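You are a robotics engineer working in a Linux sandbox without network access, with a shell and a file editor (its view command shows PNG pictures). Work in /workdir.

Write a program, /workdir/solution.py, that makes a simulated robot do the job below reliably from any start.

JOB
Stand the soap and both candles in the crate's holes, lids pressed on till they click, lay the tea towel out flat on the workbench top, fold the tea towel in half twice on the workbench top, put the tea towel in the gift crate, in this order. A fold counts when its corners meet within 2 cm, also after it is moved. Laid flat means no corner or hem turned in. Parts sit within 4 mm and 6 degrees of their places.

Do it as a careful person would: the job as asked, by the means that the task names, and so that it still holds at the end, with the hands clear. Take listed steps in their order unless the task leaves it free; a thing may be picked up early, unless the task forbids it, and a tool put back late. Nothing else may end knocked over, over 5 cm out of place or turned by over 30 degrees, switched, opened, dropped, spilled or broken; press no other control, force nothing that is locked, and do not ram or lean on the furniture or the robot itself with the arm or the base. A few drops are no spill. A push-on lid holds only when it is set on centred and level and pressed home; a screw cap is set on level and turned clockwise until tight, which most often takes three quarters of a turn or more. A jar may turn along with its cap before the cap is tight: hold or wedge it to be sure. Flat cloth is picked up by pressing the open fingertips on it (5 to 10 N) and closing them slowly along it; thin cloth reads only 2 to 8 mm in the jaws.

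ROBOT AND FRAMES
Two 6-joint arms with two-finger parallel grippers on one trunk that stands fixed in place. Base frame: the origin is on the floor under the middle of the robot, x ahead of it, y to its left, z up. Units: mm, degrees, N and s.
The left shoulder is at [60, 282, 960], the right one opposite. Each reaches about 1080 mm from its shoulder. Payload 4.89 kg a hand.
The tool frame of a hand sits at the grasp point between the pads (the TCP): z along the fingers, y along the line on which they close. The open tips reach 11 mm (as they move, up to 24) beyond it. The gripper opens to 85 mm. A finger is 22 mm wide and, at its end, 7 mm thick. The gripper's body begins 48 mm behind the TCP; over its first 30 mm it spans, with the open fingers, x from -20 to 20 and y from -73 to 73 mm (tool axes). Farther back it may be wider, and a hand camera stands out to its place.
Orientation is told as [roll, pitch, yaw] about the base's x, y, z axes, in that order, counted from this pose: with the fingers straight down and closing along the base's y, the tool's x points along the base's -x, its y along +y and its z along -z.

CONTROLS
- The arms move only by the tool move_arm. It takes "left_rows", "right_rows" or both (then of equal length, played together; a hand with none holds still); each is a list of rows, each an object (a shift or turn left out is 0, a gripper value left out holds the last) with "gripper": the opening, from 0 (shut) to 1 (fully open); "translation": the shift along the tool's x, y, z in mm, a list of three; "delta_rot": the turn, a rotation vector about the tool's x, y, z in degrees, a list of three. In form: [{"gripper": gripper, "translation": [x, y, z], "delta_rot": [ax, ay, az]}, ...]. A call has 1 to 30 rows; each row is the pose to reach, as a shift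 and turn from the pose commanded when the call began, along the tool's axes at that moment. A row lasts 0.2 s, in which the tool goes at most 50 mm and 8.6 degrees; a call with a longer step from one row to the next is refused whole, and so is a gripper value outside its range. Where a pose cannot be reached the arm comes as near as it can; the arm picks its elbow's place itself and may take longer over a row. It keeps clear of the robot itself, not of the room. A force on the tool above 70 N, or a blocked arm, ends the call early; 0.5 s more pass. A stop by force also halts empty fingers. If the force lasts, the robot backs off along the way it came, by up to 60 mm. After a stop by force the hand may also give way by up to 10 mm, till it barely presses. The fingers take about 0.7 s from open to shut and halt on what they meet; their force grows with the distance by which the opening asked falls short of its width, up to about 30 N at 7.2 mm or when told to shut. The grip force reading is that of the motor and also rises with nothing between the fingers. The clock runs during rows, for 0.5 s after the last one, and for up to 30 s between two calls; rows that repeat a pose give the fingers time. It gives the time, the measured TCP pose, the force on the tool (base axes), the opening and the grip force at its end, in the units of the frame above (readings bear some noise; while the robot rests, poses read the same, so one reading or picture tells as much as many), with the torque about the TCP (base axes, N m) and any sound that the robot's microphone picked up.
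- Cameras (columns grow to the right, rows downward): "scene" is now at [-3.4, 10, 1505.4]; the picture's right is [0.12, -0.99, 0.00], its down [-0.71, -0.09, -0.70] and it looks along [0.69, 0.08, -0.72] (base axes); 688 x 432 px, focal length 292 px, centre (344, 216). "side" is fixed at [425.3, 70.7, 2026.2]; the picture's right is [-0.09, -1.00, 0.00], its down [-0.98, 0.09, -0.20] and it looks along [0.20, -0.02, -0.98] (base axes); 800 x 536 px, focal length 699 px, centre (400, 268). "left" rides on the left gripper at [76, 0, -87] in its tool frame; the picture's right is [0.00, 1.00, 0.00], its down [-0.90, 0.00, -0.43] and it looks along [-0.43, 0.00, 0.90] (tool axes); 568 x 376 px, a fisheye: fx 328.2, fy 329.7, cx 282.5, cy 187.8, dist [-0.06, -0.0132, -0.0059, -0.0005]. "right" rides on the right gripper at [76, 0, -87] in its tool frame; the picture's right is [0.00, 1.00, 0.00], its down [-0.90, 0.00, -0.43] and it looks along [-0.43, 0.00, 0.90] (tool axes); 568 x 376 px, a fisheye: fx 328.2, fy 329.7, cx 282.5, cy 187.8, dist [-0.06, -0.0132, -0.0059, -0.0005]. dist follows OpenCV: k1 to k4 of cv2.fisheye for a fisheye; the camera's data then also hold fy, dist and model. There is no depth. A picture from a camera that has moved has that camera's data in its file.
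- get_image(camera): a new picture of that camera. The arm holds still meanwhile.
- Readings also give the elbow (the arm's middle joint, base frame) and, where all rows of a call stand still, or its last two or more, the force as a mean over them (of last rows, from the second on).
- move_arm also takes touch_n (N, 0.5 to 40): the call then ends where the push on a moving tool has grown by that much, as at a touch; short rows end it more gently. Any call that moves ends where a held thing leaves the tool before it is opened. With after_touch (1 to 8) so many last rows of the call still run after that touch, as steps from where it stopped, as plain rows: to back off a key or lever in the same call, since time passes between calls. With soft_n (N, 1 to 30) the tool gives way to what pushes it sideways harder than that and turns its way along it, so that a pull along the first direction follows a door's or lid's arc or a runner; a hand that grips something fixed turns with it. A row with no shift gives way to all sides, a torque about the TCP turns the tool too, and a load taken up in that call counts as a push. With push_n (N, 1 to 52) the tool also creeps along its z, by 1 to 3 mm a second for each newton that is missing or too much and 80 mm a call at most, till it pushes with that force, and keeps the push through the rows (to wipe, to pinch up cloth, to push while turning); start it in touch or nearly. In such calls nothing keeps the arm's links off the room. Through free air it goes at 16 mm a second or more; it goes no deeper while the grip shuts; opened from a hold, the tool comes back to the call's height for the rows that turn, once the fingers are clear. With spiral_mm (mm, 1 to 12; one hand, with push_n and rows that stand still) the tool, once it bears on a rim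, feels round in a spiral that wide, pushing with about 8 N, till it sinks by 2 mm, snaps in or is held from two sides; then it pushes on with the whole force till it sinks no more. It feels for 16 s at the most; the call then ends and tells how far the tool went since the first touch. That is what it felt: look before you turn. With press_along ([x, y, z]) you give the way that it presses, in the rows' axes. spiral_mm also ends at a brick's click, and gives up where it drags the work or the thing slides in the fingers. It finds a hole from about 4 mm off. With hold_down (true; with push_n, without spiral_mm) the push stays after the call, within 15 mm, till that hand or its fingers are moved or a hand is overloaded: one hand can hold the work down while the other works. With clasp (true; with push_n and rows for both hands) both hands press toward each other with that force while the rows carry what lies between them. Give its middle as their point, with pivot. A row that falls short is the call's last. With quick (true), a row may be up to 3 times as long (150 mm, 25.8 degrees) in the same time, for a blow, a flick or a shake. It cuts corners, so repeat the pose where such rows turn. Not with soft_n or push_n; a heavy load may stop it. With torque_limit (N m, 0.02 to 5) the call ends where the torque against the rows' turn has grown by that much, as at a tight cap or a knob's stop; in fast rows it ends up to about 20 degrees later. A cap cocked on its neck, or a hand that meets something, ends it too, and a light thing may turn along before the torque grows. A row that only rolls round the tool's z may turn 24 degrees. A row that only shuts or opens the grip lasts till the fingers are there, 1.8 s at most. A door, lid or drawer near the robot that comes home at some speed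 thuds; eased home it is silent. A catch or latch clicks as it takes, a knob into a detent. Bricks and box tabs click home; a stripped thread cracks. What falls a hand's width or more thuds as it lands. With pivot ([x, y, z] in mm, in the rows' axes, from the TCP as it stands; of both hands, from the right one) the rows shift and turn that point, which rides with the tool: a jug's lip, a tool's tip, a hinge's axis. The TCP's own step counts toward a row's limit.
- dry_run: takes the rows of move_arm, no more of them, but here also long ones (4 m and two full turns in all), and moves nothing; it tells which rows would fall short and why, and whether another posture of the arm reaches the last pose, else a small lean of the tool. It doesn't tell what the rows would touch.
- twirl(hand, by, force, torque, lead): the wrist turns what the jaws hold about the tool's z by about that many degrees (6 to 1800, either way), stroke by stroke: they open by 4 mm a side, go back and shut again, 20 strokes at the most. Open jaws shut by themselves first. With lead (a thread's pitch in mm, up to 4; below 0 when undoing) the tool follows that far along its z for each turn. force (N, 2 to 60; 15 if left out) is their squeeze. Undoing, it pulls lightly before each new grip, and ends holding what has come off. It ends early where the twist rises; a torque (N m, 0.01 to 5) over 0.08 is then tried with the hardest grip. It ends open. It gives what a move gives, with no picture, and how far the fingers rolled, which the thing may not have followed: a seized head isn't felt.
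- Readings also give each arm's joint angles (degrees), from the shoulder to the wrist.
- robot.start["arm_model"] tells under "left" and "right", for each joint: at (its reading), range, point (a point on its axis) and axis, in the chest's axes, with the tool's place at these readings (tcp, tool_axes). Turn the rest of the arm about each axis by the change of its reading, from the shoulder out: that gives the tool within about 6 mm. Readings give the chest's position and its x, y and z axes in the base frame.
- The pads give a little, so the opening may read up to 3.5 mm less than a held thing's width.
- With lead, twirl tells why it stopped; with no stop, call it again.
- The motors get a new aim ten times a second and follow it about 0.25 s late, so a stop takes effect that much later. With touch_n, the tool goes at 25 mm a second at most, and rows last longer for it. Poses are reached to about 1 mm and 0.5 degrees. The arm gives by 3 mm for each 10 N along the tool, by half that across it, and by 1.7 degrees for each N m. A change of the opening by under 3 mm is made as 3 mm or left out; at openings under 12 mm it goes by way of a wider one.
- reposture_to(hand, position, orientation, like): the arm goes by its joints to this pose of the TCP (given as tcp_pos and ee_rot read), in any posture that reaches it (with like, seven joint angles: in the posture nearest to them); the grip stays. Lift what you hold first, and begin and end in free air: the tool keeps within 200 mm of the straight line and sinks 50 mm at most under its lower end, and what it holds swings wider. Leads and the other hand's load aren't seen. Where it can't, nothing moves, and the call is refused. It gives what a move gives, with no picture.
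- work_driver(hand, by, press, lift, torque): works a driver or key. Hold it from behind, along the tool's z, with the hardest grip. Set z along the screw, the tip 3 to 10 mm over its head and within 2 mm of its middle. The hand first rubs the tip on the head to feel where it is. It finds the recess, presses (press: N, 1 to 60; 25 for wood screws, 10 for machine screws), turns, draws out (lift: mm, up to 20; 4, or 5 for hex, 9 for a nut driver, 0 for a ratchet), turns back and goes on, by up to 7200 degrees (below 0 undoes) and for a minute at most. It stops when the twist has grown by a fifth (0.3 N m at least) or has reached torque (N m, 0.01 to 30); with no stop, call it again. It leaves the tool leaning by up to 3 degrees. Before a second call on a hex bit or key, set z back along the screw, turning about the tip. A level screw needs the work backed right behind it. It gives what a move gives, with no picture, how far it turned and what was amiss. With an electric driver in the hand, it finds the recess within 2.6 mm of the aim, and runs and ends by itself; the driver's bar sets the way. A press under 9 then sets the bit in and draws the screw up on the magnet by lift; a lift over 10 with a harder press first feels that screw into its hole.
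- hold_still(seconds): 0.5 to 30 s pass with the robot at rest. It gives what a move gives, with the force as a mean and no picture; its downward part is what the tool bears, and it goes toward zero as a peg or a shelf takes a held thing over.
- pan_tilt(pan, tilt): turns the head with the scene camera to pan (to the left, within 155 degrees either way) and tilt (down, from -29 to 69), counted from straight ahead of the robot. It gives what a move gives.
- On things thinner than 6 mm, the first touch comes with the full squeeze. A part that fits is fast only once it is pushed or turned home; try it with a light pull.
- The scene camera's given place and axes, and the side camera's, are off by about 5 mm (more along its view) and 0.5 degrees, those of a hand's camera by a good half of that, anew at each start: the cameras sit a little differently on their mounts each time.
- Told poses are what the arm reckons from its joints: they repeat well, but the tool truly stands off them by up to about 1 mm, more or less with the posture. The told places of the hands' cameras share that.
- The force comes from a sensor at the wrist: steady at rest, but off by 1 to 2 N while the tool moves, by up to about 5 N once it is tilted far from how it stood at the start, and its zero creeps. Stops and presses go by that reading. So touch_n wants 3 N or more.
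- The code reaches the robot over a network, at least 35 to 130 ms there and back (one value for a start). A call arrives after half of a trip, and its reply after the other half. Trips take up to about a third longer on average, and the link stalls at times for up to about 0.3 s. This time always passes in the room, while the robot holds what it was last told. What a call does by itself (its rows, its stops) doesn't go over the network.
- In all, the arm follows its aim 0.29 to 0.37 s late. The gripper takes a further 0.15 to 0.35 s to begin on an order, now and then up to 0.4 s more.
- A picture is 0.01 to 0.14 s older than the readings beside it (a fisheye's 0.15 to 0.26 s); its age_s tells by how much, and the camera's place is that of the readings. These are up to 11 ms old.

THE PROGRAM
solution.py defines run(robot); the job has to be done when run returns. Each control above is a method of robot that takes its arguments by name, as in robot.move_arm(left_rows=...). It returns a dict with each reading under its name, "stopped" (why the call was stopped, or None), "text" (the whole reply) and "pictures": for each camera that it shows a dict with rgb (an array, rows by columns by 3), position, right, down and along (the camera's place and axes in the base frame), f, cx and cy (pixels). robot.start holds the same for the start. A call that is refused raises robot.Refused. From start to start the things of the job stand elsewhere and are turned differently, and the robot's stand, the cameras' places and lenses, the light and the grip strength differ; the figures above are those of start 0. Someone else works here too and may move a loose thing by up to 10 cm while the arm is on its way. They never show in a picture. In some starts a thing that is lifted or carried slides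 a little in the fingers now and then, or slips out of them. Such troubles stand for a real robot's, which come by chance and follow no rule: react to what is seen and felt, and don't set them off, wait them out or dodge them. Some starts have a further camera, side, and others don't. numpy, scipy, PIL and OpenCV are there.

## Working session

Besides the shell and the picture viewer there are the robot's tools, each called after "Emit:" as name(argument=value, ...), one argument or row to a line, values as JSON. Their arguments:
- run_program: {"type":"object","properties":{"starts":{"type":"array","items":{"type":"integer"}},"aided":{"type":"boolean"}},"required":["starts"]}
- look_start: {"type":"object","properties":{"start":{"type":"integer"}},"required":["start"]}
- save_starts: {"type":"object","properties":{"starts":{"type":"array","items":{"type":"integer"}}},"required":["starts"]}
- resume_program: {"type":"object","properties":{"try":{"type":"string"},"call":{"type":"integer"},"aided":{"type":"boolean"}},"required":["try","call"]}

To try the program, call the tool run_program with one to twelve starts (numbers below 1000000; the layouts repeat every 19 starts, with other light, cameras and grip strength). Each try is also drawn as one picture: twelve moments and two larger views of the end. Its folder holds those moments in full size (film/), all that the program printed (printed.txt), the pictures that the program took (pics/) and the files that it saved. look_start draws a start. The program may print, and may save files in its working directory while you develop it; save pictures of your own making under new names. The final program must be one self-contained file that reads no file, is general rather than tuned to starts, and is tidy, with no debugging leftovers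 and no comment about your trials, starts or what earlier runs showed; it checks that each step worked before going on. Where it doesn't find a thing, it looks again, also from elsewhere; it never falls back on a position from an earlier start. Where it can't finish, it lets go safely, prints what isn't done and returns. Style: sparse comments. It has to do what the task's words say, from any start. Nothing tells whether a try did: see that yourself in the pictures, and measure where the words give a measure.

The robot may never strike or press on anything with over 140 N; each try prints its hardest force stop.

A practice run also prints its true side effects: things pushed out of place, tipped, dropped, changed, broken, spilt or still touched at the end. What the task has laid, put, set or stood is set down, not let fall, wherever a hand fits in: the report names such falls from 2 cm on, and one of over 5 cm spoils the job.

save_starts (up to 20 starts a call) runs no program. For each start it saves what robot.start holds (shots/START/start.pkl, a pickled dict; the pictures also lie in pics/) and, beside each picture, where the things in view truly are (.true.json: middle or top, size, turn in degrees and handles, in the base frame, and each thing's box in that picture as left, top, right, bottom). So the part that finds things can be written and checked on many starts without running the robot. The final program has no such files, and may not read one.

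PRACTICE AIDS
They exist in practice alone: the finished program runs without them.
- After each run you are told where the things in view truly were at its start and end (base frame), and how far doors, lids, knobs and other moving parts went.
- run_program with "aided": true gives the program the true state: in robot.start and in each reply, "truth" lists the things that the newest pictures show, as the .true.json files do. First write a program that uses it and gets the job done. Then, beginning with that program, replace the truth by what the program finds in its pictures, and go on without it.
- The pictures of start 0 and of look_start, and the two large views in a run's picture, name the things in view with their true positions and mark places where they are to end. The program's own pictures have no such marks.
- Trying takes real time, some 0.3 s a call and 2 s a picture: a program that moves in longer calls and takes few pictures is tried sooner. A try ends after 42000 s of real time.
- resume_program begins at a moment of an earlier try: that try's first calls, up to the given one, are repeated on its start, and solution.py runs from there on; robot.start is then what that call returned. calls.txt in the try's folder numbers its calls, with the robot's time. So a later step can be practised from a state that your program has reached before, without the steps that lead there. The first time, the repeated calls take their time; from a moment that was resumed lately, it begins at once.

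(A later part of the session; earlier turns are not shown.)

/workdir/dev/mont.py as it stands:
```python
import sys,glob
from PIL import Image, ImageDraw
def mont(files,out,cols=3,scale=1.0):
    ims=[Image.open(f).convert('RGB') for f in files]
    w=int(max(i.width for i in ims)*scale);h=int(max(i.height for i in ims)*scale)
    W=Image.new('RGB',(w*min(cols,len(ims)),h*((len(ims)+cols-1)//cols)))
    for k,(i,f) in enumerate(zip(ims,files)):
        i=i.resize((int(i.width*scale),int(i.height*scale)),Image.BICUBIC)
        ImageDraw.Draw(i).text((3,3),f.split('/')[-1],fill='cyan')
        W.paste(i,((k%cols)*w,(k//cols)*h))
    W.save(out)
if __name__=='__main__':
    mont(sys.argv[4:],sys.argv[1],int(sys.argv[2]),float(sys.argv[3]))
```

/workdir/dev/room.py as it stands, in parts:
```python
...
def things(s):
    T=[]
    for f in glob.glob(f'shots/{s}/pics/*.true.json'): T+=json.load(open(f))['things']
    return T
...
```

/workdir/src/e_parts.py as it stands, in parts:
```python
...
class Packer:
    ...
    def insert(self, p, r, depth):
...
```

```bash
cd /workdir && sed -n 36,85p src/e_parts.py; cat dev/room.py; python3 - <<'E'
import sys; sys.path.insert(0,'dev')
from room import things
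import json
for t in things(0): print(json.dumps(t)[:420])
E
cat runs/015_start0/calls.txt | tail -4 | cut -c1-400; cat runs/015_start0/printed.txt | tail
```

```text
    def find_room(self):
        arms = self.arms
        for pan, tilt in ((None, None), (8, 48), (-10, 55), (25, 55), (8, 38)):
            if pan is not None:
                arms.call("pan_tilt", pan=pan, tilt=tilt)
            shot = arms.shot("scene")
            arms.bench = find_bench(shot)
            self.crate = arms.bench and find_crate(shot, arms.bench)
            if self.crate:
                break
        else:
            raise Trouble("the workbench and the crate were not found")
        self.calibrate()
        bench = arms.bench
        for ahead, aside in ((90, 130), (60, 190), (130, 100)):
            shot = arms.look("right", [bench.front + ahead, bench.right + aside, bench.top], 330)
            exact = shot and find_bench(shot, bench)
            if exact:
                arms.bench = exact
                break
        self.park("right")

    def calibrate(self):
        arms = self.arms
        for turn in (0, 25, -25):
            self.park("left")
            shots = [arms.look("right", at(self.crate.xy, Crate.INSERT), 340, 60 + turn / 2)]
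            self.park("right")
            for yaw in (-100, 100, 0):
                shots.append(arms.look("left", at(self.crate.xy, Crate.INSERT), 320, yaw + turn, 15))
            shots = [shot for shot in shots if shot]
            self.crate = find_crate(shots[-1], arms.bench) or self.crate
            found = calibrate(shots, self.crate)
            if found:
                arms.mounts, self.crate = found
                return
        raise Trouble("the cameras could not be made to agree on the crate")

    def see_crate(self, shot):
        crate = copy.copy(self.crate)
        if crate.snap(shot) < 150:
            crate = find_crate(shot, self.arms.bench, self.crate.yaw + np.arange(-60, 61, 2))
            if crate is None or crate.snap(shot) < 110:
                return False
        self.crate = crate
        return True

    def seated(self, kind, k):
        """The part as it stands in its place."""
        seat = self.crate.slot() if kind == "soap" else self.crate.holes()[k]
import json,glob,numpy as np,cv2
def things(s):
    T=[]
    for f in glob.glob(f'shots/{s}/pics/*.true.json'): T+=json.load(open(f))['things']
    return T
def rect(c,a,w,h):
    u=np.array([np.cos(np.radians(a)),np.sin(np.radians(a))]);v=np.array([-u[1],u[0]])
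    return np.array([c+i*w/2*u+j*h/2*v for i,j in((1,1),(-1,1),(-1,-1),(1,-1))])
def sep(P,Q):
    best=-1e9
    for A,B in((P,Q),(Q,P)):
        for i in range(4):
            e=A[(i+1)%4]-A[i];n=np.array([e[1],-e[0]])/np.linalg.norm(e)
            best=max(best,((B-A[i])@n).min())
    return best
if __name__=='__main__':
  W=np.full((250*5,480*4,3),255,np.uint8)
  for s in range(19):
    T=things(s);b=[t for t in T if t['name']=='workbench top'][0]['top'];c=[t for t in T if t['name']=='gift crate' and 'centre' in t][0]
    o=np.array([b[0]-229.5,b[1]-590]);Q=rect(np.array(c['centre'][:2])-o,c['yaw'],306,304)
    best=(-1e9,)
    for a in range(-20,21,2):
        for x in range(150,300,5):
            for y in range(230,340,2):
                P=rect(np.array([x,y]),90+a,500,300)
                m=min(P[:,0].min(),430-P[:,0].max(),P[:,1].min(),sep(P,Q))
                if m>best[0]+0.5 or (m>best[0] and abs(a)<abs(best[1])): best=(m,a,x,y,P)
    print(s,'bench',o,'crate',np.array(c['centre'][:2])-o,c['yaw'],'free',Q[:,1].min().round(),'best margin',np.round(best[:4],1))
    f=lambda P:np.column_stack([(s%4)*480+470-P[:,1]*.38,(s//4)*250+220-P[:,0]*.38]).astype(np.int32)
    cv2.polylines(W,[f(rect(np.array([229.5,590]),0,459,1180)),f(Q)],True,(0,0,0));cv2.polylines(W,[f(best[4])],True,(0,0,255));cv2.putText(W,str(s),((s%4)*480+30,(s//4)*250+80),0,1,(0,0,0))
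  cv2.imwrite('viz/m.png',W)
{"name": "green potted candle", "centre": [751.0, 101.0, 770.0], "size": [50.0, 50.0, 48.0], "yaw": 78.0, "tilt": 0, "foot_top_z": [746.0, 794.0], "box": [358, 222, 386, 254]}
{"name": "green potted candle", "centre": [788.0, 281.0, 770.0], "size": [50.0, 50.0, 48.0], "yaw": 78.0, "tilt": 0, "foot_top_z": [746.0, 794.0], "box": [259, 211, 290, 243]}
{"name": "purple soap bar", "centre": [796.0, 186.0, 770.0], "size": [70.0, 25.0, 48.0], "yaw": 86.0, "tilt": 0, "foot_top_z": [746.0, 794.0], "box": [305, 209, 345, 229]}
{"name": "wooden candle lid", "centre": [850.0, 103.0, 756.0], "size": [51.0, 51.0, 20.0], "yaw": 78.0, "tilt": 0, "foot_top_z": [746.0, 766.0], "box": [354, 176, 381, 203]}
{"name": "wooden candle lid", "centre": [879.0, 240.0, 756.0], "size": [51.0, 51.0, 20.0], "yaw": 78.0, "tilt": 0, "foot_top_z": [746.0, 766.0], "box": [281, 167, 309, 195]}
{"name": "tea towel", "centre": [767.0, -413.0, 762.0], "corners": [[649.0, -476.0, 744.0], [850.0, -468.0, 764.0], [883.0, -395.0, 742.0], [607.0, -426.0, 741.0]], "top_z": 806.0, "own_corners": [[737.0, -435.0, 741.0], [875.0, -393.0, 741.0], [761.0, -353.0, 772.0], [607.0, -426.0, 741.0]], "lies_open": 0.18, "box": [605, 155, 692, 255]}
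{"name": "workbench top", "top": [798.0, 60.0, 740.0], "size": [1180.0, 459.0], "yaw": -90.0}
{"name": "gift crate", "top": [815.0, 182.0, 746.0], "size": [290.0, 218.0], "yaw": 78.0}
{"name": "gift crate", "centre": [781.0, 189.0, 756.0], "size": [306.0, 304.0, 32.0], "yaw": 78.0, "tilt": 0, "foot_top_z": [740.0, 772.0], "box": [229, 141, 415, 319]}
{"name": "candle pyramid leaflet", "centre": [1001.0, 280.0, 991.0], "size": [420.0, 300.0, 3.0], "yaw": -90.0, "tilt": 76, "foot_top_z": [845.0, 1137.0], "box": [106, 40, 379, 131]}
{"name": "yellow baby t-shirt", "centre": [828.0, 550.0, 763.0], "corners": [[883.0, 483.0, 742.0], [903.0, 602.0, 748.0], [804.0, 654.0, 743.0], [728.0, 505.0, 748.0]], "top_z": 810.0, "own_corners": [[884.0, 501.0, 775.0], [732.0, 500.0, 742.0], [814.0, 646.0, 741.0], [903.0, 518.0, 767.0]], "lies_open": 0.25, "neck": [895.0, 505.0, 742.0], "box": [80, 176, 167, 259]}
{"name": "green potted candle", "centre": [751.0, 101.0, 770.0], "size": [50.0, 50.0, 48.0], "yaw": 78.0, "tilt": 0, "foot_top_z": [746.0, 794.0], "box": [335, 199, 349, 218]}
{"name": "green potted candle", "centre": [788.0, 281.0, 770.0], "size": [50.0, 50.0, 48.0], "yaw": 78.0, "tilt": 0, "foot_top_z": [746.0, 794.0], "box": [288, 189, 303, 206]}
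{"name": "purple soap bar", "centre": [796.0, 186.0, 770.0], "size": [70.0, 25.0, 48.0], "yaw": 86.0, "tilt": 0, "foot_top_z": [746.0, 794.0], "box": [311, 191, 331, 206]}
{"name": "wooden candle lid", "centre": [850.0, 103.0, 756.0], "size": [51.0, 51.0, 20.0], "yaw": 78.0, "tilt": 0, "foot_top_z": [746.0, 766.0], "box": [338, 188, 352, 199]}
{"name": "wooden candle lid", "centre": [879.0, 240.0, 756.0], "size": [51.0, 51.0, 20.0], "yaw": 78.0, "tilt": 0, "foot_top_z": [746.0, 766.0], "box": [305, 180, 318, 191]}
{"name": "tea towel", "centre": [767.0, -413.0, 762.0], "corners": [[649.0, -476.0, 744.0], [850.0, -468.0, 764.0], [883.0, -395.0, 742.0], [607.0, -426.0, 741.0]], "top_z": 806.0, "own_corners": [[737.0, -435.0, 741.0], [875.0, -393.0, 741.0], [761.0, -353.0, 772.0], [607.0, -426.0, 741.0]], "lies_open": 0.18, "box": [466, 200, 516, 261]}
{"name": "workbench top", "top": [798.0, 60.0, 740.0], "size": [1180.0, 459.0], "yaw": -90.0}
{"name": "gift crate", "top": [815.0, 182.0, 746.0], "size": [290.0, 218.0], "yaw": 78.0}
{"name": "gift crate", "centre": [781.0, 189.0, 756.0], "size": [306.0, 304.0, 32.0], "yaw": 78.0, "tilt": 0, "foot_top_z": [740.0, 772.0], "box": [263, 169, 370, 247]}
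{"name": "candle pyramid leaflet", "centre": [1001.0, 280.0, 991.0], "size": [420.0, 300.0, 3.0], "yaw": -90.0, "tilt": 76, "foot_top_z": [845.0, 1137.0], "box": [255, 69, 362, 157]}
{"name": "yellow baby t-shirt", "centre": [828.0, 550.0, 763.0], "corners": [[883.0, 483.0, 742.0], [903.0, 602.0, 748.0], [804.0, 654.0, 743.0], [728.0, 505.0, 748.0]], "top_z": 810.0, "own_corners": [[884.0, 501.0, 775.0], [732.0, 500.0, 742.0], [814.0, 646.0, 741.0], [903.0, 518.0, 767.0]], "lies_open": 0.25, "neck": [895.0, 505.0, 742.0], "box": [206, 173, 254, 208]}
{"name": "green potted candle", "centre": [751.0, 101.0, 770.0], "size": [50.0, 50.0, 48.0], "yaw": 78.0, "tilt": 0, "foot_top_z": [746.0, 794.0], "box": [429, 217, 466, 259]}
{"name": "green potted candle", "centre": [788.0, 281.0, 770.0], "size": [50.0, 50.0, 48.0], "yaw": 78.0, "tilt": 0, "foot_top_z": [746.0, 794.0], "box": [495, 229, 526, 266]}
{"name": "purple soap bar", "centre": [796.0, 186.0, 770.0], "size": [70.0, 25.0, 48.0], "yaw": 86.0, "tilt": 0, "foot_top_z": [746.0, 794.0], "box": [455, 239, 498, 271]}
{"name": "wooden candle lid", "centre": [850.0, 103.0, 756.0], "size": [51.0, 51.0, 20.0], "yaw": 78.0, "tilt": 0, "foot_top_z": [746.0, 766.0]}
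{"name": "wooden candle lid", "centre": [879.0, 240.0, 756.0], "size": [51.0, 51.0, 20.0], "yaw": 78.0, "tilt": 0, "foot_top_z": [746.0, 766.0], "box": [469, 268, 492, 292]}
{"name": "tea towel", "centre": [767.0, -413.0, 762.0], "corners": [[649.0, -476.0, 744.0], [850.0, -468.0, 764.0], [883.0, -395.0, 742.0], [607.0, -426.0, 741.0]], "top_z": 806.0, "own_corners": [[737.0, -435.0, 741.0], [875.0, -393.0, 741.0], [761.0, -353.0, 772.0], [607.0, -426.0, 741.0]], "lies_open": 0.18, "box": [100, 148, 189, 276]}
{"name": "workbench top", "top": [798.0, 60.0, 740.0], "size": [1180.0, 459.0], "yaw": -90.0}
{"name": "gift crate", "top": [815.0, 182.0, 746.0], "size": [290.0, 218.0], "yaw": 78.0}
{"name": "gift crate", "centre": [781.0, 189.0, 756.0], "size": [306.0, 304.0, 32.0], "yaw": 78.0, "tilt": 0, "foot_top_z": [740.0, 772.0], "box": [377, 146, 553, 325]}
{"name": "candle pyramid leaflet", "centre": [1001.0, 280.0, 991.0], "size": [420.0, 300.0, 3.0], "yaw": -90.0, "tilt": 76, "foot_top_z": [845.0, 1137.0], "box": [368, 277, 603, 492]}
{"name": "yellow baby t-shirt", "centre": [828.0, 550.0, 763.0], "corners": [[883.0, 483.0, 742.0], [903.0, 602.0, 748.0], [804.0, 654.0, 743.0], [728.0, 505.0, 748.0]], "top_z": 810.0, "own_corners": [[884.0, 501.0, 775.0], [732.0, 500.0, 742.0], [814.0, 646.0, 741.0], [903.0, 518.0, 767.0]], "lies_open": 0.25, "neck": [895.0, 505.0, 742.0], "box": [539, 208, 586, 278]}
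{"name": "green potted candle", "centre": [751.0, 101.0, 770.0], "size": [50.0, 50.0, 48.0], "yaw": 78.0, "tilt": 0, "foot_top_z": [746.0, 794.0], "box": [127, 174, 171, 223]}
{"name": "green potted candle", "centre": [788.0, 281.0, 770.0], "size": [50.0, 50.0, 48.0], "yaw": 78.0, "tilt": 0, "foot_top_z": [746.0, 794.0], "box": [262, 198, 302, 249]}
{"name": "purple soap bar", "centre": [796.0, 186.0, 770.0], "size": [70.0, 25.0, 48.0], "yaw": 86.0, "tilt": 0, "foot_top_z": [746.0, 794.0], "box": [181, 210, 239, 247]}
{"name": "wooden candle lid", "centre": [850.0, 103.0, 756.0], "size": [51.0, 51.0, 20.0], "yaw": 78.0, "tilt": 0, "foot_top_z": [746.0, 766.0], "box": [153, 236, 183, 267]}
{"name": "wooden candle lid", "centre": [879.0, 240.0, 756.0], "size": [51.0, 51.0, 20.0], "yaw": 78.0, "tilt": 0, "foot_top_z": [746.0, 766.0], "box": [237, 254, 271, 286]}
{"name": "tea towel", "centre": [767.0, -413.0, 762.0], "corners": [[649.0, -476.0, 744.0], [850.0, -468.0, 764.0], [883.0, -395.0, 742.0], [607.0, -426.0, 741.0]], "top_z": 806.0, "own_corners": [[737.0, -435.0, 741.0], [875.0, -393.0, 741.0], [761.0, -353.0, 772.0], [607.0, -426.0, 741.0]], "lies_open": 0.18, "box": [-38, 118, 2, 241]}
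{"name": "workbench top", "top": [798.0, 60.0, 740.0], "size": [1180.0, 459.0], "yaw": -90.0}
{"name": "gift crate", "top": [815.0, 182.0, 746.0], "size": [290.0, 218.0], "yaw": 78.0}
{"name": "gift crate", "centre": [781.0, 189.0, 756.0], "size": [306.0, 304.0, 32.0], "yaw": 78.0, "tilt": 0, "foot_top_z": [740.0, 772.0], "box": [113, 79, 353, 311]}
{"name": "candle pyramid leaflet", "centre": [1001.0, 280.0, 991.0], "size": [420.0, 300.0, 3.0], "yaw": -90.0, "tilt": 76, "foot_top_z": [845.0, 1137.0], "box": [142, 331, 462, 445]}
{"name": "yellow baby t-shirt", "centre": [828.0, 550.0, 763.0], "corners": [[883.0, 483.0, 742.0], [903.0, 602.0, 748.0], [804.0, 654.0, 743.0], [728.0, 505.0, 748.0]], "top_z": 810.0, "own_corners": [[884.0, 501.0, 775.0], [732.0, 500.0, 742.0], [814.0, 646.0, 741.0], [903.0, 518.0, 767.0]], "lies_open": 0.25, "neck": [895.0, 505.0, 742.0], "box": [400, 175, 499, 282]}
28 57.1 s move_arm
29 57.1 s get_image
30 57.4 s get_image
31 60.2 s move_arm
  File "solution.py", line 1518, in run
    if not T.take('right',k): return
           ~~~~~~^^^^^^^^^^^
  File "solution.py", line 1351, in take
    arms.travel({hand: (p + 60 * UP, r, PINCH)}, settle=3)
    ~~~~~~~~~~~^^^^^^^^^^^^^^^^^^^^^^^^^^^^^^^^^^^^^^^^^^^
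  File "solution.py", line 299, in travel
    raise Trouble(stopped)
<run_path>.Trouble: stopped in row 11 (right hand): the arm was blocked; the commanded pose is now the measured one
```

View /workdir/runs/015_start0/film.png

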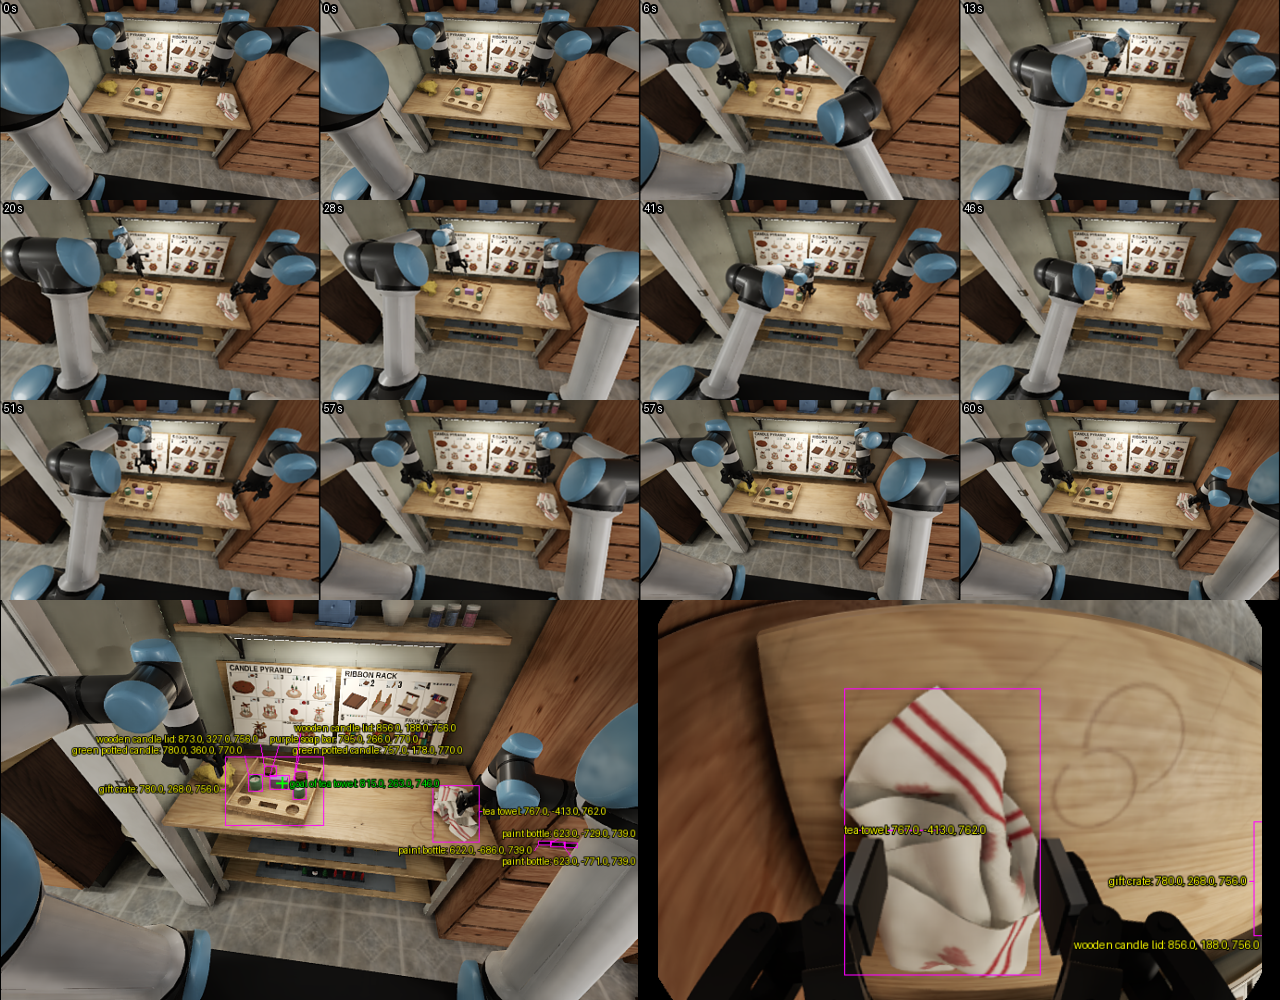

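```bash
cd /workdir && ls runs/015_start0/film runs/015_start0/pics | head -60; head -c 1500 runs/015_start0/calls.txt; ls shots; ls shots/17/pics; cat dev/kin.py | head -80
```

```text
runs/015_start0/film:
00_0s.png
01_0s.png
02_6s.png
03_13s.png
04_20s.png
05_28s.png
06_41s.png
07_46s.png
08_51s.png
09_57s.png
10_57s.png
11_60s.png

runs/015_start0/pics:
000_left.json
000_left.png
000_right.json
000_right.png
000_scene.json
000_scene.png
000_side.json
000_side.png
001_scene.json
001_scene.png
005_right.json
005_right.png
009_left.json
009_left.png
012_left.json
012_left.png
014_left.json
014_left.png
017_right.json
017_right.png
020_left.json
020_left.png
023_left.json
023_left.png
034_left.json
034_left.png
038_right.json
038_right.png
039_scene.json
039_scene.png
1 0.1 s get_image
2 2.9 s move_arm
3 6.0 s move_arm
4 6.1 s get_image
5 9.5 s move_arm
6 13.3 s move_arm
7 13.4 s get_image
8 19.9 s move_arm
9 19.9 s get_image
10 23.8 s move_arm
11 23.8 s get_image
12 28.4 s move_arm
13 28.5 s get_image
14 30.2 s move_arm
15 32.8 s move_arm
16 32.9 s get_image
17 35.8 s move_arm
18 35.8 s get_image
19 37.6 s move_arm
20 40.9 s move_arm
21 42.7 s move_arm
22 46.1 s move_arm
23 47.6 s move_arm
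24 48.8 s move_arm
25 51.3 s move_arm
26 51.3 s get_image
27 54.2 s move_arm
28 57.1 s move_arm
29 57.1 s get_image
30 57.4 s get_image
31 60.2 s move_arm
0
1
10
11
12
13
14
15
16
17
18
2
3
4
5
6
7
8
9
000_left.json
000_left.png
000_left.true.json
000_right.json
000_right.png
000_right.true.json
000_scene.json
000_scene.png
000_scene.true.json
000_side.json
000_side.png
000_side.true.json
import numpy as np, math
SIDE={'left':1.0,'right':-1.0}
def arm_points(hand,p,R):
    """Elbow-up posture: joint centres and angles, or None if out of reach."""
    s=SIDE[hand]
    base=np.array([60.0,420.0*s,960.0])
    w3=p-242.0*R[:,2]
    d=w3-base
    rho=math.hypot(d[0],d[1])
    if rho<150: return None
    phi=math.atan2(d[1],d[0])+s*math.asin(134.5/rho)
    u=np.array([math.cos(phi),math.sin(phi),0]); out=s*np.array([-u[1],u[0],0]); up=np.array([0,0,1.0])
    a=np.cross(R[:,2],out)*s
    if np.linalg.norm(a)<0.05: return None
    a/=np.linalg.norm(a)
    w2=w3-100*a
    r,h=(w2-base)@u,w2[2]-base[2]
    L=math.hypot(r,h)
    c=(L*L-425**2-392.2**2)/(2*425*392.2)
    if abs(c)>1: return None
    elbow=math.acos(c)
    lift=math.atan2(h,r)+math.atan2(392.2*math.sin(elbow),425+392.2*c)
    e=base+425*(math.cos(lift)*u+math.sin(lift)*up)
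    q1=-s*math.degrees(phi); q2=90-math.degrees(lift); q4=math.degrees(elbow)
    q5=q2+q4+math.degrees(math.atan2(a[2],a@u))
    q6=math.degrees(math.acos(-R[:,2]@out))
    ref=-a
    q7=s*math.degrees(math.atan2(np.cross(ref,R[:,0])@-R[:,2],ref@R[:,0]))
    return dict(q=[q1,q2,q4,q5,q6,q7],base=base,shoulder=base-138*out,e_in=e-138*out,e_out=e-7.5*out,w1=w2+127*out,w2=w2,w3=w3,out=out,a=a)
def capsules(hand,p,R):
    k=arm_points(hand,p,R)
    if k is None: return None
    o,a,z,x,y=k['out'],k['a'],R[:,2],R[:,0],R[:,1]
    return [(k['shoulder'],k['e_in'],62),(k['e_in']-20*o,k['e_out'],65),(k['e_out'],k['w1'],45),(k['w1']+15*o,k['w2'],47),
            (k['w2']-15*a,k['w3'],47),(k['w3']-15*z,p-130*z,47),
            (p-90*z-48*y,p-90*z+48*y,28),(p-55*z-52*y,p-55*z+52*y,22),(p-105*z+40*x,p-100*z+85*x,27)]
```

```bash
cd /workdir && python3 dev/mont.py viz/m.png 2 1.0 shots/17/pics/*scene.png shots/14/pics/*scene.png shots/0/pics/*side.png shots/14/pics/*right.png
```

```text
(no output)
```

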